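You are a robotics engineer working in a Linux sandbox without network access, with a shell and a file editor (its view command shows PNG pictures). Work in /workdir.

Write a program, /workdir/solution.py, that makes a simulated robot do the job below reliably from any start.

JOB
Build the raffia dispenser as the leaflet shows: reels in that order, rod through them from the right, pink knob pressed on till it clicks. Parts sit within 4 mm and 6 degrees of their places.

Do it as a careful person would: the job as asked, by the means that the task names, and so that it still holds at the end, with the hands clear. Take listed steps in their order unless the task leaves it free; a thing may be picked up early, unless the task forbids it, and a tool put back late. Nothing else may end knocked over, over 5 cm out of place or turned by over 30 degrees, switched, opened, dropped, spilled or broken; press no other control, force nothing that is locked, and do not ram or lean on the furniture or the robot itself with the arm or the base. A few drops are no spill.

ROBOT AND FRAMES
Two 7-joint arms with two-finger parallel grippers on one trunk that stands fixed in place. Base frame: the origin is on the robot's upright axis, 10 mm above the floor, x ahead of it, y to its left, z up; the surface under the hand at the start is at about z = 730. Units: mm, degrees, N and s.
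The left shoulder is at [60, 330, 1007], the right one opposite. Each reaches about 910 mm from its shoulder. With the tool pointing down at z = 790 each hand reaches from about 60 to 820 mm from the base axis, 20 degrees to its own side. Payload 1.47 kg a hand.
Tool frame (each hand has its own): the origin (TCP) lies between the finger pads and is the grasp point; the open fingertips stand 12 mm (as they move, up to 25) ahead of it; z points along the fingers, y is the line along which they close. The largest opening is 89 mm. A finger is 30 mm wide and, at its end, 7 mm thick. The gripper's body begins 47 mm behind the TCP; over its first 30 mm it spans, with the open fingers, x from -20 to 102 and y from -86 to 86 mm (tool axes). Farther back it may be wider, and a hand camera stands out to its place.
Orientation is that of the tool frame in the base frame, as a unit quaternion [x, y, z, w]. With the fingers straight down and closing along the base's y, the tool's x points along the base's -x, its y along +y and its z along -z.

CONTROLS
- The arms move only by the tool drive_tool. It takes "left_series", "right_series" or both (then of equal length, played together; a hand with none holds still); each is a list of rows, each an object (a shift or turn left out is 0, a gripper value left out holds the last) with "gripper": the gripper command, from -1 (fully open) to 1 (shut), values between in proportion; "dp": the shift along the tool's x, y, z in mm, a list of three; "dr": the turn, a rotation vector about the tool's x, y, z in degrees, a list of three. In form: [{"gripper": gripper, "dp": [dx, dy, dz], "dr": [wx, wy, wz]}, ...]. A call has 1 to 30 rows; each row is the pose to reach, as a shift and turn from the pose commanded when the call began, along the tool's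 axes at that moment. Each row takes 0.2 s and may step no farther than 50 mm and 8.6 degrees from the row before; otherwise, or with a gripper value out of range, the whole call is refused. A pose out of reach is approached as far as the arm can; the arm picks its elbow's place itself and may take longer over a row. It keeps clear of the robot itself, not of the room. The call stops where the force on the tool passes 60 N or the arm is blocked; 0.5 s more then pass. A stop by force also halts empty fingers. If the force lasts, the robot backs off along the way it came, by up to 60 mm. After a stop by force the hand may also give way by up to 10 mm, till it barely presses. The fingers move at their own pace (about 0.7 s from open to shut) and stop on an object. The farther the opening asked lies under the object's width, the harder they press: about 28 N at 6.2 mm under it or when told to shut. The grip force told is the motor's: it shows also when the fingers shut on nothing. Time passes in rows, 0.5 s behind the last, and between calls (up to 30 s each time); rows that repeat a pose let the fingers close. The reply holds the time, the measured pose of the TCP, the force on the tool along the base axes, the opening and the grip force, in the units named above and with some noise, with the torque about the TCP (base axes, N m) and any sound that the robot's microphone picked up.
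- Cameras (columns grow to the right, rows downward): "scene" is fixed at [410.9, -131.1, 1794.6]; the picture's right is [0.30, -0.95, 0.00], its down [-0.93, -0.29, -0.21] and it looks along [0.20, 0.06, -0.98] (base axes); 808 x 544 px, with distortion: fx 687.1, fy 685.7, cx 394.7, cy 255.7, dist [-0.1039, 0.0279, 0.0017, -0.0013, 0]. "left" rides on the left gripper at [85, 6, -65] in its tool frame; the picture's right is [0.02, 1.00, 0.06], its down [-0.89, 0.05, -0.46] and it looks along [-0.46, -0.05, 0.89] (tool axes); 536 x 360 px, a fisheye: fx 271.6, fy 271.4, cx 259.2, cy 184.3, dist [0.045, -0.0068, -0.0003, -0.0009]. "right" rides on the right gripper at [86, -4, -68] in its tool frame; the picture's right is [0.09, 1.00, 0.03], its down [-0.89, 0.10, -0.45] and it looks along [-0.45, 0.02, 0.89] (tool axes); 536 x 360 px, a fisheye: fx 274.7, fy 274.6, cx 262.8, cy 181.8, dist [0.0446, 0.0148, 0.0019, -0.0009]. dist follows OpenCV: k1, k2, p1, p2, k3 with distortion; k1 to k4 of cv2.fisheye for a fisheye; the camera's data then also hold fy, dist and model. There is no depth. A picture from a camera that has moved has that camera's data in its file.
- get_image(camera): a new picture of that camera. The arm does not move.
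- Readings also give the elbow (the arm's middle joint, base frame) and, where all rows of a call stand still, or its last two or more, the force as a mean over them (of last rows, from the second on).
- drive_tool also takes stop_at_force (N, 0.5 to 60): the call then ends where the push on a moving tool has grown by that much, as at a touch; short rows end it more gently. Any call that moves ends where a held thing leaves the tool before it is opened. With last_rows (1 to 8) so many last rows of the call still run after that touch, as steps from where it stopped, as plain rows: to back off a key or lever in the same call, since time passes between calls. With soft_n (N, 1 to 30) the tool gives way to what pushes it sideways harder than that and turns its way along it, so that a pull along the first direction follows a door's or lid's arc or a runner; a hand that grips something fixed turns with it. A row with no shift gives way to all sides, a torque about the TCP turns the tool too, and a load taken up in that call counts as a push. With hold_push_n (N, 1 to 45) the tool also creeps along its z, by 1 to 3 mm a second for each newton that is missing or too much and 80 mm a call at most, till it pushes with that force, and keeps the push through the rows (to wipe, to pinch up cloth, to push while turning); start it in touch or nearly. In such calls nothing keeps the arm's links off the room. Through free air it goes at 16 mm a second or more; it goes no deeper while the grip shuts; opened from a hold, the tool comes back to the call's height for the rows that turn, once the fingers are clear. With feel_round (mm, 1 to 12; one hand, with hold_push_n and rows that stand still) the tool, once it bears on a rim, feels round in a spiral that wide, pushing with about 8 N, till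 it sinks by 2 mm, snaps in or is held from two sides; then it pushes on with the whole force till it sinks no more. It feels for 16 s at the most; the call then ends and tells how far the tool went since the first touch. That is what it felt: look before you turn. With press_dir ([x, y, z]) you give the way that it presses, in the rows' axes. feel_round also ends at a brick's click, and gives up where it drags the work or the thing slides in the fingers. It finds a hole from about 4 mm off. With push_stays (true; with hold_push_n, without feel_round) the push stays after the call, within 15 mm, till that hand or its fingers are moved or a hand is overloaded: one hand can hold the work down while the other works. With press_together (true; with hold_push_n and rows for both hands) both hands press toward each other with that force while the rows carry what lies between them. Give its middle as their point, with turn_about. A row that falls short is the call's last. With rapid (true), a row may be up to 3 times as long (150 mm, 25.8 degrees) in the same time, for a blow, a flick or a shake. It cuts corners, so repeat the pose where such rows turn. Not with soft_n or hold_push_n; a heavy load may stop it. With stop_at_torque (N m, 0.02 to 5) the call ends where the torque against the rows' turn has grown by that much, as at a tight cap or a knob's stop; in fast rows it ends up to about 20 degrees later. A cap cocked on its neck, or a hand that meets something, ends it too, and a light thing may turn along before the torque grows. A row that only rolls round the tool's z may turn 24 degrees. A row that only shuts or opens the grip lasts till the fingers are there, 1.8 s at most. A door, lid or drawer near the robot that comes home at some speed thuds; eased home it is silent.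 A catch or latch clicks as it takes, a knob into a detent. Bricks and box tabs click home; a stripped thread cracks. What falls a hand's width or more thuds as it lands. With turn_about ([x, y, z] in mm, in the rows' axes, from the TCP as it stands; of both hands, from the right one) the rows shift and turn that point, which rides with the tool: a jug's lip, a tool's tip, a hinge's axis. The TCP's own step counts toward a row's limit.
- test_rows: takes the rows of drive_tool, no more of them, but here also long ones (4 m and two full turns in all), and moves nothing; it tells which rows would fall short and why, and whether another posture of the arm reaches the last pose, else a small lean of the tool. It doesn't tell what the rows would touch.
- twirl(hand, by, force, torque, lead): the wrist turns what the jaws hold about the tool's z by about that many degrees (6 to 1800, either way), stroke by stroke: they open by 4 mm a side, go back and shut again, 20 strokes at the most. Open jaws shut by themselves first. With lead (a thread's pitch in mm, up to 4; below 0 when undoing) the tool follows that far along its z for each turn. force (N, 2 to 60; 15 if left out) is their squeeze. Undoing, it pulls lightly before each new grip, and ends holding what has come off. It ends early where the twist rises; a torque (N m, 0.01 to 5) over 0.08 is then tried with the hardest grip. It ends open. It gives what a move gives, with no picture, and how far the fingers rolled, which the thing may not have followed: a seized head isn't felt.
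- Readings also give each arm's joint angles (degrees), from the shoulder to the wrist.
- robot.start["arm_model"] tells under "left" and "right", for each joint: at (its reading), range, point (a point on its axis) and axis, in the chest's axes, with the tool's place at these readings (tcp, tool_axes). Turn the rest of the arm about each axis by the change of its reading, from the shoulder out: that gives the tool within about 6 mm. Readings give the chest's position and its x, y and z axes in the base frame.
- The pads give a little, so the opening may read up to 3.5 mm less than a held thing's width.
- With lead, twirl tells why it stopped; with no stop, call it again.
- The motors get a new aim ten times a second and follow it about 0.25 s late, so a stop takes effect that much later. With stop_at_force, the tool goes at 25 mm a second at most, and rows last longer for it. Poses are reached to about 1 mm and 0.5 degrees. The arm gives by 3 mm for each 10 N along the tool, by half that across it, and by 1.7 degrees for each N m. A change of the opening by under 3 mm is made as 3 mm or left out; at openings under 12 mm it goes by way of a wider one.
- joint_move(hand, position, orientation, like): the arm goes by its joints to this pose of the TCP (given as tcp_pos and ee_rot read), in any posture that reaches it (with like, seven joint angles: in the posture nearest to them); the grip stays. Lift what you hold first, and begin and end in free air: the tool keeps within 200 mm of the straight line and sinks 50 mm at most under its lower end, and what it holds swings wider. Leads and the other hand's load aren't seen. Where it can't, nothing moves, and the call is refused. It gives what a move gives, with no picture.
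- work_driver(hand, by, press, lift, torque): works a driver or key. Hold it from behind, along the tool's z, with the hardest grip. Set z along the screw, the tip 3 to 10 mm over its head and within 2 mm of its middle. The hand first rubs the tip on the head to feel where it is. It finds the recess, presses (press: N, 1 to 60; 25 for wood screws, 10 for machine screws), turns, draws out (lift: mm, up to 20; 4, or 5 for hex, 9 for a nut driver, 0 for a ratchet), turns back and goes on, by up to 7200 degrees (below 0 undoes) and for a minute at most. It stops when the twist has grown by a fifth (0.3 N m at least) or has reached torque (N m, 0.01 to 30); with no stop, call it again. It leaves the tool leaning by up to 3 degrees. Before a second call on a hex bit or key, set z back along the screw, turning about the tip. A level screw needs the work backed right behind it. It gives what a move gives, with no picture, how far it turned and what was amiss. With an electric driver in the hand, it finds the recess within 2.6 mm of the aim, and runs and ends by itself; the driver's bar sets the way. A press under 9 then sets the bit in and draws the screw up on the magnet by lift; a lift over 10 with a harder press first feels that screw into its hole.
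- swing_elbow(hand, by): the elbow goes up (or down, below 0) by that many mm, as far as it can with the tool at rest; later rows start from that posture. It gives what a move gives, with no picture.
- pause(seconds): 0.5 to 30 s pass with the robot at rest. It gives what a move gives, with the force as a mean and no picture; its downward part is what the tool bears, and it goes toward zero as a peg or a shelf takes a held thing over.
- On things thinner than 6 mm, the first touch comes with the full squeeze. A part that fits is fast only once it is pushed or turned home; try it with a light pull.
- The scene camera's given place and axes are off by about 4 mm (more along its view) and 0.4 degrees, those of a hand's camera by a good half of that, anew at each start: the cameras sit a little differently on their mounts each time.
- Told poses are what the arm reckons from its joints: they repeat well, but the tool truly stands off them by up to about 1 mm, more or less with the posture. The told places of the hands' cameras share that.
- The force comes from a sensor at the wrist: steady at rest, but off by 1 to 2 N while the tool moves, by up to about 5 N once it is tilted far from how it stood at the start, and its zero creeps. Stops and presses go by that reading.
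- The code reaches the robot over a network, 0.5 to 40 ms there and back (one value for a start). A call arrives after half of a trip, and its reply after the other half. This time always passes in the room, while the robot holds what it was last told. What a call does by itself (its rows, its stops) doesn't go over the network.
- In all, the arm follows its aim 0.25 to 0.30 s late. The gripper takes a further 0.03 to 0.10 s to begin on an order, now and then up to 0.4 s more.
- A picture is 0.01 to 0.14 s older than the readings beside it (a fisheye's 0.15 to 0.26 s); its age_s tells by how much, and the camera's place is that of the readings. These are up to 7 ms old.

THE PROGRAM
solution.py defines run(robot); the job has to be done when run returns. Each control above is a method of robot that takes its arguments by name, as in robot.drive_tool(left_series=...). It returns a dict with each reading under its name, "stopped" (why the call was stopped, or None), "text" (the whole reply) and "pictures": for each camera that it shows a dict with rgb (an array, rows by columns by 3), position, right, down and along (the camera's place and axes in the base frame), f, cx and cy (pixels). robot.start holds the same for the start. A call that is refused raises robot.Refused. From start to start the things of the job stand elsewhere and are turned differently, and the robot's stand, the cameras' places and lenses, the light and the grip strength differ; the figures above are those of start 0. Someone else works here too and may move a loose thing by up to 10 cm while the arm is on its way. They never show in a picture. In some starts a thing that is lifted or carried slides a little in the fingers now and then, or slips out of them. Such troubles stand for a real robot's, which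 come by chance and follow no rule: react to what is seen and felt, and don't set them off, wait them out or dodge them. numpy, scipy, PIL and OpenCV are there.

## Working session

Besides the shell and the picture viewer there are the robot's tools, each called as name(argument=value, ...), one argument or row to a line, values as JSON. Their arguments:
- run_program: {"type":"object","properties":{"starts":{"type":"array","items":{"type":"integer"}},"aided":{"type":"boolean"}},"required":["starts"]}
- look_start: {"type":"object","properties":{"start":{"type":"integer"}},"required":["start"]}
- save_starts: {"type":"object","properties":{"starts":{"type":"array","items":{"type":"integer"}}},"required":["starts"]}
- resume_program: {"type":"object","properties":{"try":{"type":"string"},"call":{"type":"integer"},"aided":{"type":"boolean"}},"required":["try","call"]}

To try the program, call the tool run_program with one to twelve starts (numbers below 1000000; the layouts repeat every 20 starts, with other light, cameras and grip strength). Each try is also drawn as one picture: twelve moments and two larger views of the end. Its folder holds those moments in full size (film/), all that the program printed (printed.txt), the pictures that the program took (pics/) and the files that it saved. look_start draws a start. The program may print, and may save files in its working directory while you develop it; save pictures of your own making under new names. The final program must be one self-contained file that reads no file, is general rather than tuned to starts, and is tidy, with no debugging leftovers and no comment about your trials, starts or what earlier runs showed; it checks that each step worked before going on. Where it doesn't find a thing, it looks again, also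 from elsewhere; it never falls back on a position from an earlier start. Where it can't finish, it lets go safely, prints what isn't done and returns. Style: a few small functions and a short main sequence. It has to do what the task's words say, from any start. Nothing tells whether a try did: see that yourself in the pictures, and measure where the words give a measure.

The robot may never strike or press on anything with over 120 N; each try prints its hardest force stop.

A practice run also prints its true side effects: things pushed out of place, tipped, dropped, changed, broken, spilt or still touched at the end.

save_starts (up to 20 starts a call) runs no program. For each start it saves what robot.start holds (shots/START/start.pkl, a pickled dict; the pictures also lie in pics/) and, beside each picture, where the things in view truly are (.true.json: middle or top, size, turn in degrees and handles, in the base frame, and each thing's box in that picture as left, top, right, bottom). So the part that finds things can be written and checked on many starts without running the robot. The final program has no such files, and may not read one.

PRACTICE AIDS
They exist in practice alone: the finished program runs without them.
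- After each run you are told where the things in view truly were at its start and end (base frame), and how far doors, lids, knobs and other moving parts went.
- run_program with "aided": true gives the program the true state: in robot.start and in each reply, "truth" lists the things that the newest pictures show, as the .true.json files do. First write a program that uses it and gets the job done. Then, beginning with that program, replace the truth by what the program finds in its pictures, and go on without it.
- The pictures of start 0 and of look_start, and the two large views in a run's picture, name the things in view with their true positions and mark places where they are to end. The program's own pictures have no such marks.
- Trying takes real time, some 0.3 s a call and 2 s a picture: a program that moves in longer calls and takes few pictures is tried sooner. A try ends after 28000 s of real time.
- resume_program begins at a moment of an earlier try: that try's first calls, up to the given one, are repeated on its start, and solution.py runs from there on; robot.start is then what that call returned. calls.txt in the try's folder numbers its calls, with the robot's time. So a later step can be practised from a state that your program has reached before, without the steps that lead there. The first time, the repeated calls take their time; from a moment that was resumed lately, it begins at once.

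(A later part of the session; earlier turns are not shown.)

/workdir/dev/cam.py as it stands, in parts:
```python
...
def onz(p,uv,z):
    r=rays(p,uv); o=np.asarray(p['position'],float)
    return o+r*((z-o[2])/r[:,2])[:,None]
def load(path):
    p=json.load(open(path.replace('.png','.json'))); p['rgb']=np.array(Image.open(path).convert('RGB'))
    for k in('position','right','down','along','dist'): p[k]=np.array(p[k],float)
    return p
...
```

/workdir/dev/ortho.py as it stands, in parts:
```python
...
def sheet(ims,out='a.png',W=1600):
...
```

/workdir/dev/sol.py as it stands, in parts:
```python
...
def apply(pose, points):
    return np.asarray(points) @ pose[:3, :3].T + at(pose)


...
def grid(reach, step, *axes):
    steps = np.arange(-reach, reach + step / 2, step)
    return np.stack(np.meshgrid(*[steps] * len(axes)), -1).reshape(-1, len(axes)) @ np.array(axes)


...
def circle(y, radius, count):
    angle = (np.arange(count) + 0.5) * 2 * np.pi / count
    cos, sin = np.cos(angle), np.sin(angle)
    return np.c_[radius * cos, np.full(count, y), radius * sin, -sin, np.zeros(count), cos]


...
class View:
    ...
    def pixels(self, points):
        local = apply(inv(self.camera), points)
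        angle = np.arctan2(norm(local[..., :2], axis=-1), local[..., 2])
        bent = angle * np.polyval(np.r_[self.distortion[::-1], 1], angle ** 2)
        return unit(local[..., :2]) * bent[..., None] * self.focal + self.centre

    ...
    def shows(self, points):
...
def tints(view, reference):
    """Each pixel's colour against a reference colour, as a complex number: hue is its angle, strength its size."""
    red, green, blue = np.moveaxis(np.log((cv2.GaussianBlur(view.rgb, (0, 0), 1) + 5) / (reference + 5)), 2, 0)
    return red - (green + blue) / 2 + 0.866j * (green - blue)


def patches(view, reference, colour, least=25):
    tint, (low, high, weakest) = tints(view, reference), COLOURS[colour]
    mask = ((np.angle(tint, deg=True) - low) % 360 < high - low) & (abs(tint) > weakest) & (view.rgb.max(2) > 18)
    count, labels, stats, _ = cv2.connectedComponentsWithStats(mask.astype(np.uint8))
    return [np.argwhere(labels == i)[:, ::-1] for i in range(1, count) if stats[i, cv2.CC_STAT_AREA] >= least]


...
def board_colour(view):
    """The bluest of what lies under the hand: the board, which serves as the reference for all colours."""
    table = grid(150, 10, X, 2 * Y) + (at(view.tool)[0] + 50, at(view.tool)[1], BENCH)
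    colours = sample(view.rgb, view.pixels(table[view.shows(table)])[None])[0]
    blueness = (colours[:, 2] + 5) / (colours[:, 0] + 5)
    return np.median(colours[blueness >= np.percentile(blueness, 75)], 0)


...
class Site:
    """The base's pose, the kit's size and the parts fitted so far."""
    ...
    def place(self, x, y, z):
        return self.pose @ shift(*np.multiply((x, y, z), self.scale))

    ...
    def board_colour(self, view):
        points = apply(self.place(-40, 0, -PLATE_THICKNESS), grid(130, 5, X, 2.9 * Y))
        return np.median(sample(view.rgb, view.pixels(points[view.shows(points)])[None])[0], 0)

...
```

```bash
cd /workdir; cat dev/wrap.py dev/ed.py dev/rl.py dev/pp.py dev/t8.py dev/scatter.py; ls runs
```

```text
import numpy as np, pickle, time
np.set_printoptions(precision=2,suppress=True,linewidth=200)
KNOWN=('clock','left_','right_','chest','left joints','right joints','taken')
class Log:
    def __init__(s,robot):
        s._r=robot; s.start=robot.start; s.Refused=robot.Refused; s.n=0; s.log=[('start',{},robot.start)]; s.last=robot.start
    def __getattr__(s,name):
        f=getattr(s._r,name)
        def g(**k):
            try: r=f(**k)
            except s.Refused as e:
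                print('  REFUSED',name,e); s.log.append((name,k,str(e))); raise
            s.n+=1; s.log.append((name,k,r)); s.last=r
            if name=='get_image': print(f'  #{s.n} pic {k["camera"]}'); return r
            if name=='pause' and 'heard' not in r['text'] and 'sound' not in r['text']: return r
            hs=[h for h in('left','right') if h+'_series' in k or k.get('hand')==h or name=='pause']
            ex=' | '.join(l for l in r['text'].split('\n') if not l.startswith(KNOWN))
            print(f'  #{s.n} {name[:5]} t{r.get("clock")}',*[f"{h[0]} {r[h+'_tcp_pos']} F{r[h+'_force']} o{r[h+'_opening']} g{r[h+'_gripper_force']} j{[round(v) for v in r[h+'_joint angles']]}".replace(', ',',') for h in hs if h+'_force' in r],ex)
            return r
        return g
    def save(s): pickle.dump(s.log,open('log.pkl','wb'))
    def keep(s,name,R,L,site):
        print('KEEP',name,s.n); pickle.dump((R.mount,R.told_mount,R.shoulder,L.mount,L.told_mount,L.shoulder,site),open(name+'.pkl','wb'))
def restore(robot,path):
    import sol
    d=pickle.load(open(path,'rb')); hs=[]
    for side,(m,t,sh) in ('right',d[:3]),('left',d[3:6]):
        h=sol.Hand.__new__(sol.Hand); h.robot=robot; h.side=side; h.snapped=False; h.outward=1 if side=='left' else -1
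        h.note(robot.pause(seconds=.5)); h.aim=h.pose; h.mount,h.told_mount,h.shoulder=m,t,sh; hs.append(h)
    return hs[0],hs[1],d[6]
s=open('/workdir/dev/sol.py').read()
def rep(a,b):
    global s
    assert s.count(a)==1,(s.count(a),a)
    s=s.replace(a,b)
def repall(a,b):
    global s
    assert a in s,a
    s=s.replace(a,b)
def between(a,b,new):
    global s
    i=s.index(a); j=s.index(b,i) if b else len(s)
    s=s[:i]+new+s[j:]
def save():
    compile(s,'sol.py','exec'); open('/workdir/dev/sol.py','w').write(s)
from sol import *; import pickle,types,glob,sys; from ortho import sheet
np.set_printoptions(precision=2,suppress=True,linewidth=200)
class Run:
    def __init__(s,n,k='*'):
        s.dir=glob.glob('/workdir/runs/%03d_start%s'%(n,k))[0]; s.log=[l for l in pickle.load(open(s.dir+'/log.pkl','rb')) if not isinstance(l[2],str)]; st=s.log[0][2]; s.h={}
        for side in('left','right'):
            h=s.h[side]=Hand(types.SimpleNamespace(start=st),side); h.calibrate(h.view(st['pictures'][side]))
    def view(s,i,side=None):
        side=side or s.log[i][1].get('camera','right'); h=s.h[side]
        for l in s.log[:i+1]:
            if side+'_tcp_pos' in l[2]: h.note(l[2])
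        return h.view(s.log[i][2]['pictures'][side])
    def pics(s): return [i for i,l in enumerate(s.log) if l[0]=='get_image']
def show(v,outline,pose,scale,k=3,pad=25,g=.7,txt=''):
    pts,ac=trace(v,outline,pose,scale); uv=v.pixels(apply(pose,pts)); h,w=v.rgb.shape[:2]
    if len(pts)<2: return v.rgb.astype(np.uint8)
    x0,y0=np.clip(uv.min(0)-pad,0,[w-20,h-20]).astype(int); x1,y1=np.clip(uv.max(0)+pad,20,[w,h]).astype(int)
    im=cv2.resize((255*(v.rgb[y0:y1,x0:x1]/255.)**g).astype(np.uint8),None,fx=k,fy=k,interpolation=cv2.INTER_CUBIC)
    d=nearest_edges(v,uv,ac,2)
    for u,e in zip(uv,d): cv2.circle(im,tuple(np.round(((u-[x0,y0]+.5)*k-.5)*16).astype(int)),16,(0,255,0) if abs(e)<.7 else (255,0,0),-1,cv2.LINE_AA,4)
    cv2.putText(im,txt,(3,14),0,.5,(255,255,0))
    return im
def site_of(r):
    v=[r.view(i) for i in r.pics()[:4]]; h=types.SimpleNamespace(unfold=lambda p:0,look=lambda:v.pop(0),look_from=lambda p:v.pop(0))
    import io,contextlib
    with contextlib.redirect_stdout(io.StringIO()): s=survey(h,np.eye(4))
    r.h['right'].mount=h.mount; return s
def runs(n):
    for d in sorted(glob.glob('/workdir/runs/%03d_*'%n)): yield Run(n,d.split('start')[-1])
from rl import *
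a=sys.argv[1].split('.'); r=Run(int(a[0]),*a[1:]); k=float(sys.argv[2]); ims=[]
for i in map(int,sys.argv[3:]):
    i=min(r.pics(),key=lambda j:abs(j-i))
    im=list(r.log[i][2]['pictures'].values())[0]['rgb']
    im=cv2.resize((255*(np.array(im)/255.)**.75).astype(np.uint8),None,fx=k,fy=k,interpolation=cv2.INTER_CUBIC); cv2.putText(im,str(i),(3,14),0,.5,(255,255,0)); ims.append(im)
sheet(ims,W=1620)
from rl import *
import time
D=pickle.load(open('d14.pkl','rb')); rng=np.random.default_rng(0); ims=[]
for j,(s,name,t,st,V) in enumerate(D):
    part={'upright':UPRIGHT,'rod':ROD,'knob':KNOB}.get(name,REEL._replace(colour=name))
    if part.name not in sys.argv[1:]: continue
    site=Site(*st); V=[copy(v) for v in V]
    for v in V: v.rgb=v.rgb.astype(np.float32)
    rough=np.array(t['centre'])+rng.uniform(-10,10,3); t0=time.time()
    f=examine([V[3],V[1],V[2],V[4]],site,part,rough); ax=f.pose[:3,2 if name=='upright' else 1]
    print(j,s,name,'z',site.local(t['centre'])[2].round(),'err',(at(f.pose@shift(z=-6.3*(name=="upright")))-t['centre']).round(1),'tilt',t['tilt'],np.degrees(np.arccos(ax[2])).round(),round(f.support,2),round(time.time()-t0))
    ims.append(show(V[3],part.outline,f.pose,site.scale,k=1.5 if name!='knob' else 3,pad=25,txt=str(j)))
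sheet(ims,out=sys.argv[1]+'.png')
import sys,pickle,traceback; sys.path.insert(0,'/workdir/dev')
import sol
from sol import *
from wrap import Log,restore
def main(robot):
    right, left = Hand(robot, "right"), Hand(robot, "left")
    first = right.view(robot.start["pictures"]["right"]); right.calibrate(first)
    rough = spot_base(first).pose
    left.unfold(shift(320, at(rough)[1] + 600, 1060) @ facing(30))
    site = survey(right, rough); rng=np.random.default_rng(int(at(rough)[0]*100))
    for part,name in [(KNOB,'knob'),(UPRIGHT,'upright')]+[(REEL._replace(colour=c),c) for c in rng.permutation(list(INKS))[:3]]+[(UPRIGHT,'upright'),(ROD,'rod')]:
        try:
            if part is KNOB:
                g=sol.grips; sol.grips=lambda s,p:[shift(y=-8)@facing(-90)@shift(z=-20.5)]; STATIONS['knob']=(-60,110,0)
                try: load=Load(right,site,part._replace(aside=(0,-30,70)))
                finally: sol.grips=g
            else: load=Load(right,site,part)
            right.rise(at(load.home)[2]+(35 if part is ROD else 80))
            a=site.local(at(right.aim)); b={'upright':(0,-60),'reel':(-10,rng.uniform(-60,250)),'knob':(-20,170),'rod':(-20,-340)}[part.name]; f=rng.uniform(.5,1) if part.name!='upright' else rng.uniform(0,.7)
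            p=site.place(*(a[:2]*(1-f)+np.multiply(b,f)),a[2])
            tilt=rng.uniform(-1,1,3)*({'rod':(0,0,20),'knob':(10,0,60)}.get(part.name,(38,5,25)))
            if part is KNOB and rng.random()<.6: tilt[0]=50; p=shift(z=-35)@p
            right.move(shift(*at(p))@turn(tilt[2]*Z)@turn(tilt*(1,1,0))@turn(angles(right.aim)))
            right.grip(89); right.load=None; right.rise(site.height(150))
            right.look_from(site.place(-20,site.local(at(p))[1]*.8,200)@facing(0,5))
            T=[t for t in robot.last['truth'] if name in t['name'] and 'shirt' not in t['name']]
            t=min(T,key=lambda t:norm((t['centre']-at(p))[:2])); print('DROP',name,robot.n,t)
            c=site.local(t['centre'])+rng.uniform(-12,12,3)
            for f in (0,20,0),(0,12,33),(-90,20,25),(-90,20,-12):
                right.look_from(site.place(min(c[0],80),c[1],0)@facing(*f)@shift(z=-140))
        except (Failure,ValueError) as e: print('SKIP',e); recover(right,site)
def run(robot):
    robot=Log(robot); out=sys.stdout; sys.stdout=open('out.txt','w')
    try: main(robot)
    except Exception: print(traceback.format_exc()[-300:],file=out)
    finally: robot.save(); sys.stdout.close(); sys.stdout=out
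002_start2
003_start2
004_start2
005_start2
006_start2
007_start2
008_start2
009_start2
010_start0
010_start1
010_start10
010_start14
010_start3
010_start4
011_start1
011_start11
011_start12
011_start14
011_start3
011_start4
011_start5
011_start7
012_start22
012_start25
012_start26
012_start27
012_start28
012_start29
012_start33
012_start35
012_start36
012_start37
012_start38
012_start39
013_start10
014_start41
014_start43
014_start45
014_start47
014_start50
014_start56
```

View /workdir/start0/pics/000_scene.png

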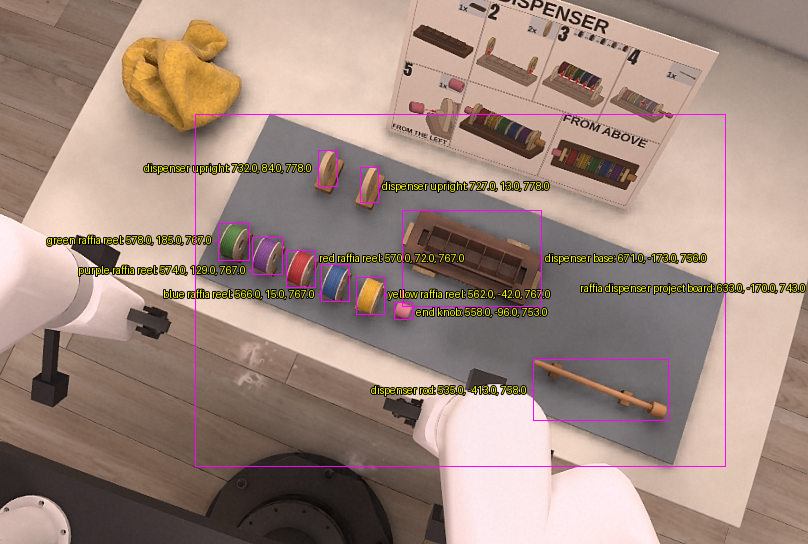

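```bash
cd /workdir/dev && cat slides.py mk14.py; python - <<'E'
import json,glob,numpy as np
for d in sorted(glob.glob('/workdir/shots/*'),key=lambda s:int(s.split('/')[-1]))[:20]:
    t=json.load(open(glob.glob(d+'/pics/*scene*.true.json')[0]))
    t=t if isinstance(t,list) else t.get('things',t)
    b=[x for x in t if x['name']=='dispenser base'][0]
    if d.endswith('/0'):
        for x in t:
            if 'reel' not in x['name']: print(x)
E
nproc; grep -h -B3 -A1 "left the tool" /workdir/runs/012*/out.txt | cut -c1-220
```

```text
from rl import *
for d in sorted(glob.glob('/workdir/runs/%03d_*'%int(sys.argv[1]))):
    r=Run(int(sys.argv[1]),d.split('start')[-1]); ref={}; pos={}; print(d)
    for i,(n,k,rep) in enumerate(r.log):
        for side,h in r.h.items():
            if side+'_tcp_pos' in rep: h.note(rep); h.g=rep[side+'_gripper_force']
            if h.g<5: ref.pop(side,None)
        if n!='get_image': continue
        h=r.h[k['camera']]
        if h.g>5 and h.opening>3:
            c=[t for t in rep['truth'] if any(w in t['name'] for w in(['reel'] if h.opening>40 else ['upright'] if h.opening<14 else ['knob'] if h.side=='left' else ['rod']))]
            if not c: continue
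            t=min(c,key=lambda t:norm(t['centre']-at(h.pose))); p=apply(inv(h.pose),t['centre'])
            if h.side not in ref: ref[h.side]=p
            elif norm(p-ref[h.side])>1.5: print(' ',i,t['name'],ref[h.side],p-ref[h.side],t['yaw'],t['tilt'],t['foot_top_z'])
from rl import *
D=[]
for r in runs(14):
    site=site_of(r)
    for l in open(r.dir+'/out.txt'):
        if l.startswith('SKIP'): print(r.dir[-2:],l.strip())
        if l.startswith('DROP'):
            _,name,n,t=l.split(' ',3); t=eval(t); n=int(n); P=[i for i in r.pics() if n<i<=n+12]
            if len(P)<4 or t['centre'][2]<700: continue
            t2=min([x for x in r.log[P[-1]][2]['truth'] if x['name']==t['name']] or [dict(centre=[0,0,0])],key=lambda x:norm(np.subtract(x['centre'],t['centre'])))
            if norm(np.subtract(t2['centre'],t['centre']))>2: print('moving',name,t['centre'],t2['centre']); continue
            V=[r.view(i) for i in [n]+P]
            for v in V: v.rgb=v.rgb.astype(np.uint8)
            D.append((r.dir[-2:],name,t,(site.pose,site.scale),V))
pickle.dump(D,open('d14.pkl','wb')); print(len(D))
{'name': 'dispenser upright', 'centre': [727.0, 13.0, 778.0], 'size': [45.0, 9.0, 71.0], 'yaw': 176.0, 'tilt': 0, 'foot_top_z': [743.0, 814.0], 'box': [360, 167, 378, 202]}
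{'name': 'dispenser upright', 'centre': [732.0, 84.0, 778.0], 'size': [45.0, 9.0, 71.0], 'yaw': 176.0, 'tilt': 0, 'foot_top_z': [743.0, 814.0], 'box': [318, 150, 337, 186]}
{'name': 'dispenser rod', 'centre': [535.0, -413.0, 758.0], 'size': [21.0, 21.0, 210.0], 'yaw': -87.0, 'tilt': 90, 'foot_top_z': [747.0, 768.0], 'box': [533, 359, 668, 420]}
{'name': 'end knob', 'centre': [558.0, -96.0, 753.0], 'size': [21.0, 21.0, 23.0], 'yaw': -94.0, 'tilt': 90, 'foot_top_z': [743.0, 764.0], 'box': [394, 302, 412, 319]}
{'name': 'raffia dispenser project board', 'centre': [633.0, -170.0, 743.0], 'size': [796.0, 294.0, 25.0], 'yaw': -94.0, 'tilt': 0, 'foot_top_z': [730.0, 755.0], 'box': [195, 114, 725, 466]}
{'name': 'dispenser base', 'centre': [671.0, -173.0, 756.0], 'size': [204.0, 85.0, 35.0], 'yaw': -94.0, 'tilt': 0, 'foot_top_z': [739.0, 774.0], 'box': [402, 210, 541, 306]}
2
gripped reel [ 0.2  -0.36  0.46] [ 0.91 -0.   -0.02] 0.68
  #149 drive t193.4 r [365.0,-8.0,804.3] F[0.1,0.1,-0.6] o52.0 g28.3 j[-8,19,55,133,-25,39,-32] 
  #150 drive t194.8 r [365.2,-9.1,879.9] F[0.1,-0.2,-0.6] o52.0 g27.9 j[-22,4,70,130,-6,48,-46] 
  #151 drive t196.3 r [433.3,-103.3,880.2] F[0.4,0.4,-0.5] o0.0 g16.5 j[-31,1,62,132,-1,48,-65] stopped in row 5 (right hand): the held thing left the tool; the commanded pose is now the measured one
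RETRY reel the part slipped out of the fingers
--
gripped knob [-0.18  0.36 -1.52] [-0.04 -0.   -0.01] 0.78
  #240 drive t324.0 l [377.4,-128.9,799.0] F[0.2,0.4,-0.1] o21.2 g24.5 j[58,29,-3,107,2,44,-30] 
  #241 drive t325.2 l [377.2,-129.1,886.8] F[0.0,0.3,-0.3] o21.2 g27.8 j[58,21,-2,103,1,56,-29] 
  #242 drive t328.4 l [430.7,-67.4,890.5] F[0.0,0.3,-0.1] o0.0 g22.7 j[64,19,-18,106,7,56,49] heard: thud | stopped in row 12 (left hand): the held thing left the tool; the commanded pose is now the measured one
RETRY knob the part slipped out of the fingers
--
  #52 pic right
gripped upright [0.34 0.26 0.32] [-0.21  0.07 -0.07] 0.77
  #53 drive t68.3 r [666.0,25.5,851.8] F[0.0,0.1,-0.1] o9.5 g28.0 j[5,65,57,56,-53,77,-131] 
  #54 drive t69.8 r [665.3,24.9,921.3] F[0.0,0.0,0.2] o0.0 g20.5 j[9,61,57,48,-50,86,-134] stopped in row 4 (right hand): the held thing left the tool; the commanded pose is now the measured one
RETRY upright the part slipped out of the fingers
```

```bash
cd /workdir/dev && for f in /workdir/runs/012*/out.txt; do echo $f $(grep -c '^press' $f) $(grep '^press' $f | tail -1); done; sed -n '/KEEP 8/,$p' /workdir/runs/012_start25/out.txt | grep -v '^  #.* l .* r ' | cut -c1-170 | head -90
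```

```text
/workdir/runs/012_start22/out.txt 0
/workdir/runs/012_start25/out.txt 24 press [-20.71 20.6 ] [ 0.5 -0.1 -0.1] [0.2 2.2 0.4]
/workdir/runs/012_start26/out.txt 25 press [-20.1 20.8] [-0.9 0. 0.3] [0.6 3.5 0.1]
/workdir/runs/012_start27/out.txt 0
/workdir/runs/012_start28/out.txt 17 press [-12.32 12.77] [-0.2 0.3 0.2] [0.5 1.4 0.2]
/workdir/runs/012_start29/out.txt 21 press [-17.5 14.54] [ 0.3 0. -0.1] [0.7 2.9 0.6]
/workdir/runs/012_start33/out.txt 2 press [-6.5 5.42] [-0.1 0. -0.2] [0.9 2.8 0. ]
/workdir/runs/012_start35/out.txt 15 press [-15.4 13.02] [0. 0.5 0.3] [ 0.9 0.9 -0.2]
/workdir/runs/012_start36/out.txt 22 press [-24.03 24.58] [0.4 0.3 0.1] [ 0.9 -1.4 0.3]
/workdir/runs/012_start37/out.txt 5 press [-7.65 7.34] [ 0.1 0.5 -0.2] [-0.3 2.3 -0.2]
/workdir/runs/012_start38/out.txt 15 press [-14.98 12.98] [0.3 0.4 0.2] [0. 3.8 0.1]
/workdir/runs/012_start39/out.txt 0
KEEP 8 211
  #212 drive t289.3 r [629.5,-412.0,901.8] F[0.1,0.2,-0.4] o0.0 g20.6 j[-50,34,53,96,-30,65,-83] 
  #213 drive t293.5 l [485.8,-76.9,951.2] F[0.3,0.0,0.1] o88.8 g0.1 j[57,25,-16,88,7,69,-77] 
  #215 pic left
  spot knob [-126.44   70.41   -0.35] 0.84 26
  #216 drive t297.3 l [484.6,-89.9,853.9] F[0.5,-0.1,-0.1] o46.4 g0.1 j[60,32,-18,94,12,56,-50] 
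  #218 pic left
close knob [-126.15   70.73   -0.38] [0.   0.   0.06] 0.84
  #219 drive t299.9 l [487.7,-124.9,829.1] F[0.5,0.5,0.8] o46.4 g0.1 j[59,39,-17,86,12,56,-47] 
  #220 drive t301.1 l [487.1,-124.1,796.1] F[0.3,0.0,0.3] o46.4 g0.0 j[60,42,-17,88,15,53,-48] 
  #221 drive t302.5 l [487.5,-124.8,784.2] F[0.5,-0.1,0.1] o46.4 g0.0 j[60,43,-17,88,15,51,-48] 
  #222 drive t303.6 l [487.8,-124.6,784.4] F[1.0,0.4,0.4] o21.6 g28.2 j[60,43,-17,88,15,51,-48] 
  #224 pic left
gripped knob [-0.23  0.76 -0.34] [-0.09  0.   -0.02] 0.86
  #225 drive t306.6 l [487.1,-124.8,802.0] F[0.5,0.5,-0.1] o21.6 g28.4 j[60,42,-17,87,14,53,-48] 
  #226 drive t307.8 l [486.7,-124.0,891.5] F[0.4,0.0,-0.6] o21.6 g27.9 j[60,35,-18,83,11,64,-46] 
  #227 drive t310.7 l [546.0,-66.2,893.4] F[0.1,0.1,-0.2] o21.6 g27.9 j[64,39,-36,81,24,67,29] 
  #228 drive t313.7 l [604.7,-8.4,895.3] F[0.2,0.1,-0.1] o21.6 g27.6 j[63,48,-49,74,36,74,107] 
  #229 drive t314.9 l [609.0,-77.8,875.7] F[0.6,0.1,0.2] o21.6 g27.8 j[58,58,-45,56,37,78,115] 
  #231 pic left
held knob [-0.07  0.57 -0.52] [-0.07 -0.   -0.02] 0.86
held knob [-0.02  1.79 -1.45] [-0.   -0.   -0.01] 0.84
follow [-0.11  0.16 -0.26] -0.24 0.81
  #232 drive t317.5 l [606.1,-43.1,875.7] F[0.5,0.3,-0.2] o21.6 g27.8 j[62,53,-48,67,38,75,110] 
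  #233 drive t319.4 r [622.5,-318.7,889.9] F[0.0,-0.1,-0.4] o0.0 g20.7 j[-43,33,54,100,-30,62,-73] 
  #234 drive t321.2 r [623.2,-317.7,809.6] F[0.0,0.0,-0.7] o0.0 g21.0 j[-40,40,48,103,-37,54,-69] 
  #235 drive t324.2 r [622.1,-303.8,809.6] F[0.0,-1.1,-0.2] o0.0 g22.0 j[-39,40,48,103,-37,54,-68] 
head -1.728319798225842
  #236 drive t326.4 l [607.1,-43.6,814.7] F[0.3,-0.4,0.1] o21.6 g27.6 j[62,57,-46,71,40,68,108] 
  #237 drive t328.8 l [609.0,-62.5,814.7] F[-0.1,0.9,-0.3] o21.6 g28.0 j[61,59,-45,65,40,70,111] stopped in row 9 (left hand): the force on the tool changed by as much as
  #238 drive t330.2 l [607.6,-65.2,814.4] F[0.3,1.0,-0.5] o21.6 g27.9 j[60,60,-44,65,40,70,112] stopped in row 3 (left hand): the force on the tool changed by as much as 
  #239 drive t331.2 l [608.8,-66.9,814.9] F[0.1,3.0,-0.5] o21.6 g28.3 j[60,60,-44,65,40,70,112] 
insert knob [0. 0. 0.] 0.1
press [-3.81  4.19] [ 0.6 -2.  -0.4] [-0.1  2.5  0. ]
press [-5.53  5.51] [ 0.  -0.9  0.2] [-0.2  3.4 -0.3]
press [-7.21  6.31] [ 0.4 -0.1 -0.1] [0.5 4.2 0.4]
press [-8.12  7.22] [ 0.1 -0.3 -0.3] [0.6 4.  0.2]
press [-9.81  9.33] [-0.6 -0.4  0.2] [ 0.5  4.1 -0.4]
press [-10.49  10.24] [-0.1 -0.3 -0.1] [ 0.4  4.1 -0.4]
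eased [-3.41  2.9 ] [ 0.1 -0.8 -0.3] [ 0.2  3.9 -0.2]
  #248 drive t340.9 l [609.1,-64.9,814.6] F[0.5,0.0,-0.2] o35.3 g0.1 j[60,60,-44,65,39,70,112] 
  #249 drive t342.1 l [606.7,-39.3,814.8] F[0.1,0.0,-0.2] o35.3 g0.2 j[62,56,-45,72,39,67,109] 
  #250 drive t342.8 l [607.8,-38.2,809.5] F[0.2,0.2,0.1] o0.0 g20.0 j[62,57,-45,72,39,66,108] 
  #251 drive t343.6 l [607.5,-38.5,809.1] F[0.3,0.3,-0.1] o0.0 g20.0 j[62,57,-45,72,39,66,108] 
  #252 drive t345.4 l [608.4,-45.2,808.6] F[-0.1,1.0,0.2] o0.0 g21.7 j[61,58,-44,70,39,67,109] stopped in row 7 (left hand): the force on the tool changed by as much as w
  #253 drive t346.9 l [608.0,-47.0,808.9] F[0.1,1.1,-0.1] o0.0 g22.1 j[61,58,-44,70,39,67,110] stopped in row 5 (left hand): the force on the tool changed by as much as w
  #254 drive t348.4 l [607.9,-49.4,809.0] F[0.5,1.4,-0.2] o0.0 g22.3 j[61,58,-44,69,39,67,110] stopped in row 4 (left hand): the force on the tool changed by as much as w
  #255 drive t349.7 l [608.6,-50.5,809.1] F[0.2,1.6,-0.1] o0.0 g22.1 j[61,58,-44,69,39,68,110] stopped in row 3 (left hand): the force on the tool changed by as much as w
pusher 1.2118281670774702
press [-3.42  2.4 ] [-0.1 -2.2  0.1] [ 0.1  2.3 -0.5]
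press [-3.98  3.48] [ 0.2 -0.7 -0.2] [-0.2  3.6 -0.5]
press [-4.5  3.9] [-0.3 -0.1 -0.4] [-0.4  4.2 -0.3]
press [-6.08  6.48] [ 0.3  0.  -0.4] [0.7 4.1 0.3]
press [-7.3   7.54] [0.2 0.1 0.1] [0.6 4.  0.1]
press [-8.02  7.59] [-0.3  0.2 -0.3] [-0.1  4.1 -0.3]
press [-9.4   9.97] [0.  0.  0.2] [ 0.7  3.8 -0.1]
press [-10.19  10.68] [-0.3  0.  -0.4] [ 0.6  3.8 -0.2]
press [-11.5   11.22] [ 0.  -0.2  0.1] [ 0.3  3.6 -0.3]
press [-12.5   12.43] [ 0.4 -0.3 -0.2] [ 0.3  3.4 -0.3]
press [-13.8   13.88] [-0.4 -0.4  0.1] [ 0.5  3.3 -0.3]
press [-15.23  14.25] [0.9 0.2 0.5] [ 0.3  3.6 -0.3]
press [-15.64  15.76] [ 0.1  0.2 -0.3] [ 0.4  3.4 -0.1]
press [-16.84  16.84] [0.2 0.2 0. ] [ 0.3  3.3 -0.1]
press [-17.55  18.28] [ 0.2  0.1 -0.4] [ 0.4  3.2 -0.1]
press [-18.64  19.24] [-0.8  0.1  0.1] [0.3 3.1 0. ]
press [-19.82  20.68] [ 0.6 -0.1 -0.3] [0.3 2.9 0. ]
press [-20.71  20.6 ] [ 0.5 -0.1 -0.1] [0.2 2.2 0.4]
eased [-1.42  1.71] [-0.1 -0.4 -0.4] [0.2 2.5 0.1]
  #276 drive t368.7 r [623.8,-314.5,809.1] F[0.4,-0.4,-0.6] o0.0 g20.8 j[-38,40,47,103,-37,54,-67] 
  #277 drive t369.9 r [623.4,-315.2,892.0] F[0.1,-0.3,-0.3] o0.0 g20.3 j[-41,32,52,99,-29,63,-71] 
  #278 drive t370.7 l [607.9,-38.5,809.4] F[-0.2,-0.1,-0.4] o0.0 g19.4 j[61,57,-44,71,38,67,110] 
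  #279 drive t371.8 l [608.5,-37.5,891.2] F[0.3,0.2,-0.2] o0.0 g20.1 j[60,52,-46,66,34,76,112] 
  #280 drive t374.2 l [491.7,206.9,980.4] F[0.4,0.0,-0.5] o0.0 g20.4 j[73,-8,-54,120,-7,65,45] 
  #282 pic right
check knob [0. 0. 0.] [0. 0. 0.] 0.0
  #283 drive t378.9 r [618.9,-74.1,891.1] F[0.5,0.0,-0.4] o88.8 g0.1 j[-18,50,63,83,-46,75,-134] 
  #285 pic right
follow [0.32 0.67 0.  ] -0.19 0.91
check knob [ 0.04 -0.28 -0.07] [0.08 0.   0.03] 0.83
```

```bash
cd /workdir/dev && python slides.py 12 2>&1 | tail -30; cat > t9.py <<'E'
from rl import *
D=pickle.load(open('d14.pkl','rb')); ims=[]
for j,(s,name,t,st,V) in enumerate(D):
    if name!='upright' or len(ims)>=9: continue
    site=Site(*st); v=copy(V[0]); im=v.rgb.copy(); v.rgb=v.rgb.astype(np.float32)
    im=(255*(im/255.)**.75).astype(np.uint8)
    for p in patches(v,site.board_colour(v),'wood'):
        m=np.zeros(im.shape[:2],np.uint8); m[p[:,1],p[:,0]]=1
        cv2.drawContours(im,cv2.findContours(m,0,1)[0],-1,(0,255,255),1)
    cv2.circle(im,tuple(v.pixels(t['centre']).astype(int)),3,(255,0,0),-1); cv2.putText(im,str(j),(3,14),0,.5,(255,255,0))
    ims.append(im)
sheet(ims,W=1620)
E
python t9.py
```

```text
/workdir/runs/012_start22
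/workdir/runs/012_start25
/workdir/runs/012_start26
/workdir/runs/012_start27
/workdir/runs/012_start28
/workdir/runs/012_start29
/workdir/runs/012_start33
/workdir/runs/012_start35
/workdir/runs/012_start36
/workdir/runs/012_start37
/workdir/runs/012_start38
  231 end knob [-8.35  0.82 19.7 ] [-0.59 -1.53  0.11] 5.0 90 [853.0, 877.0]
/workdir/runs/012_start39
```

View /workdir/dev/a.png

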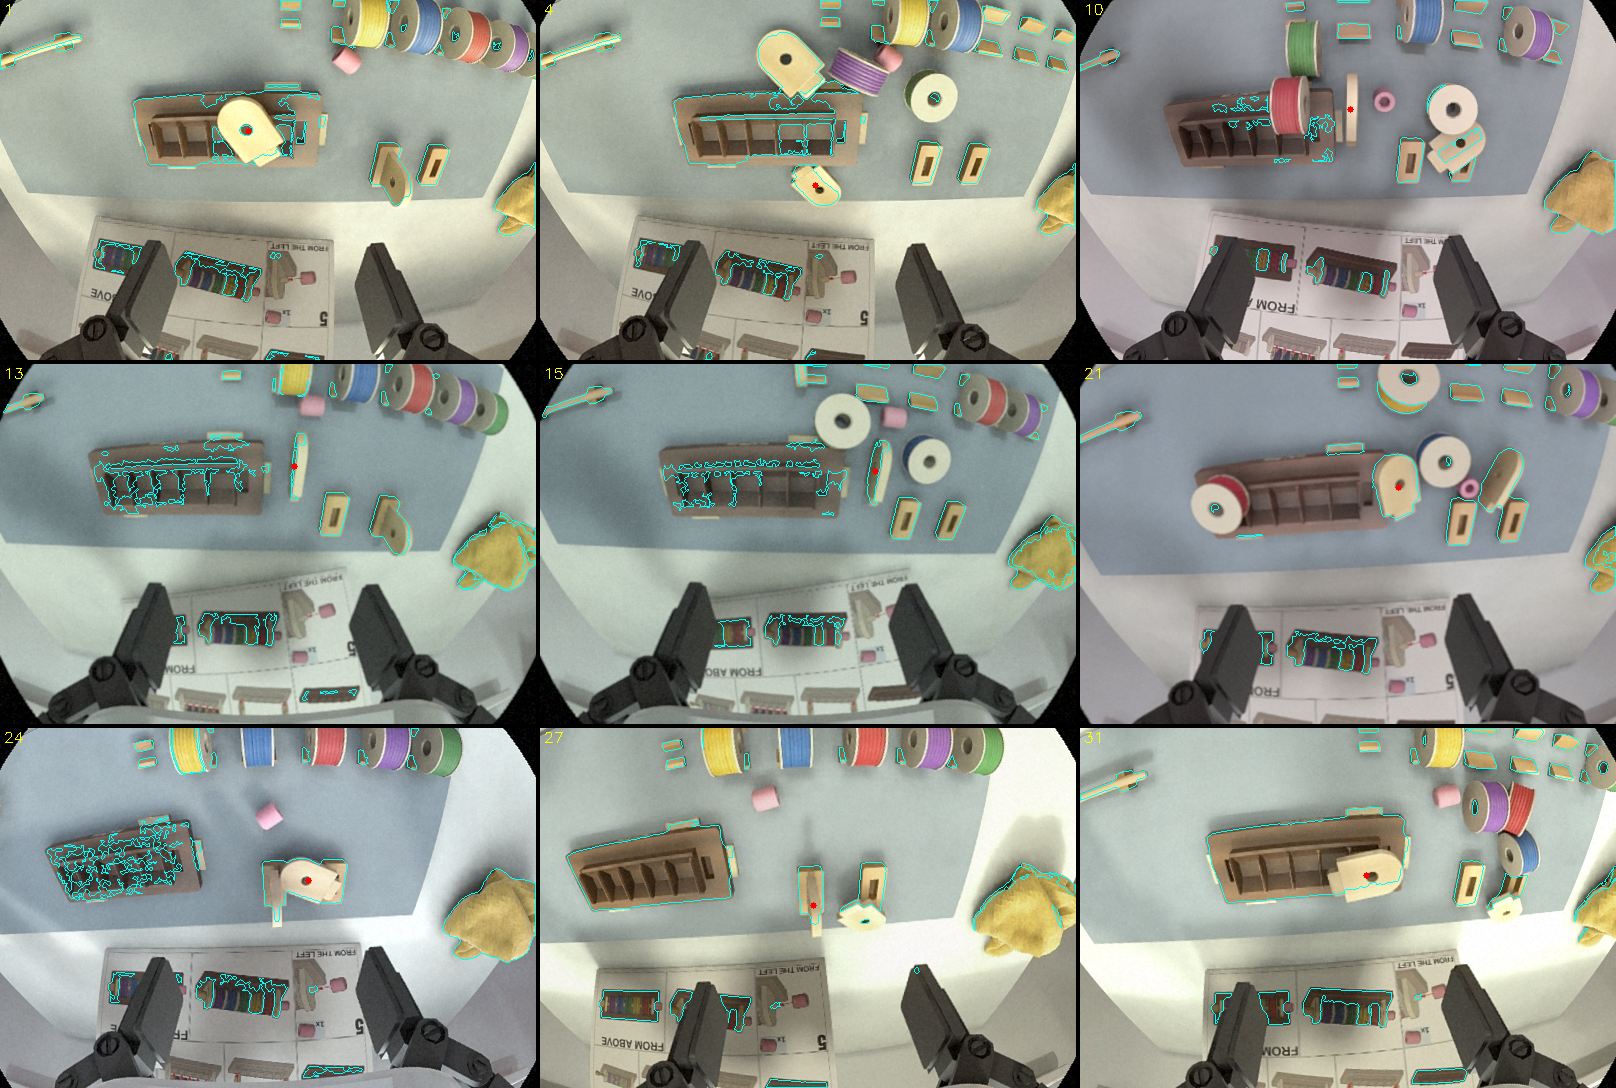

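```bash
cd /workdir/dev && cat > t9.py <<'E'
from rl import *
D=pickle.load(open('d14.pkl','rb')); ims=[]
def st(v,site,p):
    ref=site.board_colour(v); uv=v.pixels(p[v.shows(p)]).astype(int)
    if not len(uv): return '-'
    t=tints(v,ref)[uv[:,1],uv[:,0]]; c=v.rgb[uv[:,1],uv[:,0]]
    return '%3d %.2f g%.2f r%3d'%(np.median(np.angle(t,deg=True)),np.median(abs(t)),np.median(c[:,1])/ref[1],np.median(c[:,0]))
for j,(s,name,t,S,V) in enumerate(D):
    if name not in('upright','rod'): continue
    site=Site(*S)
    for v in V[0],V[3]:
        v=copy(v); v.rgb=v.rgb.astype(np.float32)
        print(j,name[:3],'|',st(v,site,np.array(t['centre'])+grid(12 if name=='upright' and t['size'] and t['foot_top_z'][1]-t['foot_top_z'][0]<40 else 2,1,X,Y)),'| table',st(v,site,apply(site.place(125,0,-24),grid(4,1,X,30*Y))),'| base',st(v,site,apply(site.place(-36,0,0),grid(4,1,X,20*Y))))
E
python t9.py
```

```text
1 upr |  47 0.35 g1.58 r254 | table  26 0.09 g0.98 r153 | base  25 0.40 g0.47 r 94
1 upr |  47 0.35 g1.68 r254 | table  28 0.08 g1.21 r178 | base  26 0.41 g0.52 r 97
4 upr |  41 0.45 g1.38 r238 | table  21 0.09 g1.00 r158 | base  25 0.38 g0.49 r 92
4 upr |  44 0.42 g1.67 r249 | table  37 0.06 g1.35 r183 | base  24 0.31 g0.56 r 93
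5 rod |  36 0.59 g0.89 r204 | table  22 0.09 g1.12 r203 | base  26 0.49 g0.42 r 99
5 rod |  36 0.65 g0.89 r165 | table  18 0.04 g0.88 r125 | base -
10 upr |  37 0.31 g1.88 r232 | table  33 0.10 g0.87 r 99 | base  20 0.37 g0.51 r 73
10 upr |  36 0.28 g1.91 r218 | table  50 0.03 g1.59 r160 | base  19 0.35 g0.44 r 61
11 rod |  31 0.50 g1.14 r188 | table  31 0.08 g1.25 r163 | base  21 0.43 g0.49 r 86
11 rod |  30 0.51 g1.12 r177 | table  30 0.07 g1.13 r141 | base -
13 upr |  43 0.36 g0.71 r 82 | table  43 0.11 g1.35 r144 | base  24 0.35 g0.59 r 79
13 upr |  41 0.32 g1.82 r225 | table  38 0.07 g1.72 r196 | base  21 0.32 g0.40 r 57
15 upr |  41 0.40 g0.66 r 80 | table  34 0.09 g1.12 r118 | base  21 0.34 g0.60 r 77
15 upr |  39 0.30 g1.83 r186 | table -40 0.05 g1.42 r129 | base  17 0.30 g0.42 r 47
16 rod |  31 0.50 g1.14 r169 | table  33 0.11 g1.43 r171 | base  23 0.44 g0.48 r 74
16 rod |  31 0.52 g1.05 r174 | table  37 0.06 g1.13 r142 | base -
21 upr |  38 0.50 g1.39 r199 | table  27 0.14 g1.04 r132 | base  18 0.44 g0.50 r 84
21 upr |  37 0.45 g1.50 r217 | table  22 0.09 g1.46 r183 | base  15 0.42 g0.41 r 73
22 rod |  29 0.62 g1.07 r205 | table  28 0.15 g1.25 r178 | base  19 0.52 g0.45 r 89
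22 rod |  29 0.63 g1.02 r181 | table  30 0.12 g1.17 r150 | base -
24 upr |  33 0.39 g1.61 r238 | table  29 0.12 g1.38 r179 | base  20 0.43 g0.44 r 73
24 upr |  39 0.32 g1.85 r226 | table  55 0.07 g1.38 r148 | base  25 0.41 g0.54 r 76
25 rod |  28 0.51 g1.00 r160 | table  25 0.11 g1.37 r170 | base  21 0.39 g0.49 r 76
25 rod |  28 0.53 g0.75 r103 | table  25 0.09 g1.36 r144 | base -
27 upr |  34 0.42 g0.90 r166 | table  46 0.09 g1.05 r162 | base  30 0.53 g0.47 r 94
27 upr |  40 0.33 g1.43 r233 | table  70 0.05 g1.02 r145 | base  31 0.47 g0.49 r 93
31 upr |  38 0.41 g1.22 r232 | table  40 0.10 g0.87 r145 | base  29 0.48 g0.47 r101
31 upr |  37 0.40 g1.39 r223 | table  37 0.10 g1.38 r191 | base  28 0.46 g0.49 r 90
32 rod |  34 0.48 g1.03 r231 | table  32 0.10 g1.19 r220 | base  29 0.56 g0.41 r102
32 rod |  34 0.51 g0.99 r213 | table  35 0.14 g1.13 r200 | base -
```

```bash
cd /workdir/dev && ls ../runs/013_start10; cut -c1-330 ../runs/013_start10/out.txt | tail -22; cat ../runs/013_start10/solution.py 2>/dev/null | head -40; cat cam.py | head -40; python - <<'E'
import json,glob,numpy as np
o=[]
for d in sorted(glob.glob('/workdir/shots/*'),key=lambda s:int(s.split('/')[-1]))[:20]:
    t=json.load(open(glob.glob(d+'/pics/*scene*.true.json')[0]))
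    t=t if isinstance(t,list) else t.get('things',t)
    b=[x for x in t if x['name']=='dispenser base'][0]
    o.append((int(d.split('/')[-1]),*map(int,b['centre'][:2]),int((b['yaw']+180)%180-90)))
print(o)
E
```

```text
calls.txt
film
film.png
pics
printed.txt
solution.py
import sys,pickle,traceback; sys.path.insert(0,'/workdir/dev')
from sol import *
def run(robot):
    R=Hand(robot,'right'); R.unfold(shift(450,-330,950)@facing(0))
    for k,goals in enumerate(([shift(450,-330,800)@facing(-90,0,60),shift(450,-100,830)@facing(-90,0,-30)],[shift(950,-330,800)@facing(-90,-50,0)],[shift(450,-330,800)@facing(100)])):
        rows=[R.rows(g,1)[0] for g in goals]
        r=robot.test_rows(right_series=rows); print(list(r) if not k else '',r.get('stopped'),r['text'][:700])
import numpy as np, cv2, json, pickle
from PIL import Image
def K(p): return np.array([[p['f'],0,p['cx']],[0,p.get('fy',p['f']),p['cy']],[0,0,1.]])
def axes(p): return np.array([p['right'],p['down'],p['along']],float)
def project(p,P):
    P=np.asarray(P,float); sh=P.shape[:-1]
    c=(P.reshape(-1,3)-p['position'])@axes(p).T
    d=np.asarray(p['dist'],float)
    if p['model']=='fisheye':
        r=np.hypot(c[:,0],c[:,1])+1e-9; th=np.arctan2(r,c[:,2]); t2=th*th
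        k=th*(1+t2*(d[0]+t2*(d[1]+t2*(d[2]+t2*d[3]))))/r
        x,y=c[:,0]*k,c[:,1]*k
    else:
        a,b=c[:,0]/c[:,2],c[:,1]/c[:,2]; r2=a*a+b*b
        k=1+r2*(d[0]+r2*(d[1]+r2*d[4]))
        x=a*k+2*d[2]*a*b+d[3]*(r2+2*a*a); y=b*k+d[2]*(r2+2*b*b)+2*d[3]*a*b
    return np.stack([p['f']*x+p['cx'],p['fy']*y+p['cy']],-1).reshape(sh+(2,))
def rays(p,uv):
    uv=np.asarray(uv,float).reshape(-1,1,2); d=np.asarray(p['dist'],float)
    n=cv2.fisheye.undistortPoints(uv,K(p),d) if p['model']=='fisheye' else cv2.undistortPoints(uv,K(p),d)
    r=np.c_[n.reshape(-1,2),np.ones(len(n))]@axes(p)
    return r/np.linalg.norm(r,axis=1,keepdims=True)
def onz(p,uv,z):
    r=rays(p,uv); o=np.asarray(p['position'],float)
    return o+r*((z-o[2])/r[:,2])[:,None]
def load(path):
    p=json.load(open(path.replace('.png','.json'))); p['rgb']=np.array(Image.open(path).convert('RGB'))
    for k in('position','right','down','along','dist'): p[k]=np.array(p[k],float)
    return p
def sample(p,P,img=None):
    uv=project(p,P).astype(np.float32)
    return cv2.remap(p['rgb'] if img is None else img,uv[...,0],uv[...,1],cv2.INTER_CUBIC)
def truth(s):
    T={}
    for c in ['scene','left','right']:
        for x in json.load(open(f'/workdir/shots/{s}/pics/000_{c}.true.json'))['things']:
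            T[(x['name'],tuple(x.get('centre',[0])))]=x
    return list(T.values())
[(0, 671, -173, -4), (1, 652, -198, 0), (2, 505, -176, 7), (3, 503, -167, 6), (4, 495, -72, 4), (5, 614, -178, 4), (6, 615, -180, -1), (7, 523, -221, 0), (8, 520, -185, -1), (9, 610, -183, 4), (10, 430, -181, 1), (11, 464, -287, -6), (12, 657, -174, 3), (13, 522, -188, -2), (14, 436, -123, -3), (15, 457, -300, -6), (16, 481, -240, 5), (17, 621, -178, -7), (18, 489, -210, 3), (19, 628, -171, 2)]cut: ../runs/013_start10/out.txt: No such file or directory
```

```bash
cd /workdir/dev && cat ../runs/013_start10/printed.txt | cut -c1-900; python - <<'E'
from cam import *
p=load('/workdir/start0/pics/000_scene.png')
b=onz(p,[(627,208),(388,131)],731); print(b)
for z in (900,940,975): print(onz(p,[(718,53)],z))
E
```

```text
['stopped', 'text', 'every row is in reach', 'truth', 'pictures'] None every row is in reach
 None right hand would fall short: row 1 (row 1: the arm is stretched; short by 290.0 mm and 55.0 degrees; no clear posture reaches the last pose from here)
 None right hand would fall short: row 1 (row 1: joint 2, 7 at its end (1 is at the shoulder); short by 72.0 mm and 48.0 degrees; another posture of the arm reaches the last pose)
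[[ 822.13856929 -399.67125413  731.        ]
 [ 831.5622135    12.08851021  731.        ]]
[[1033.97358637 -437.32927522  900.        ]]
[[1006.11427109 -423.63693114  940.        ]]
[[ 981.73737021 -411.65613008  975.        ]]
```

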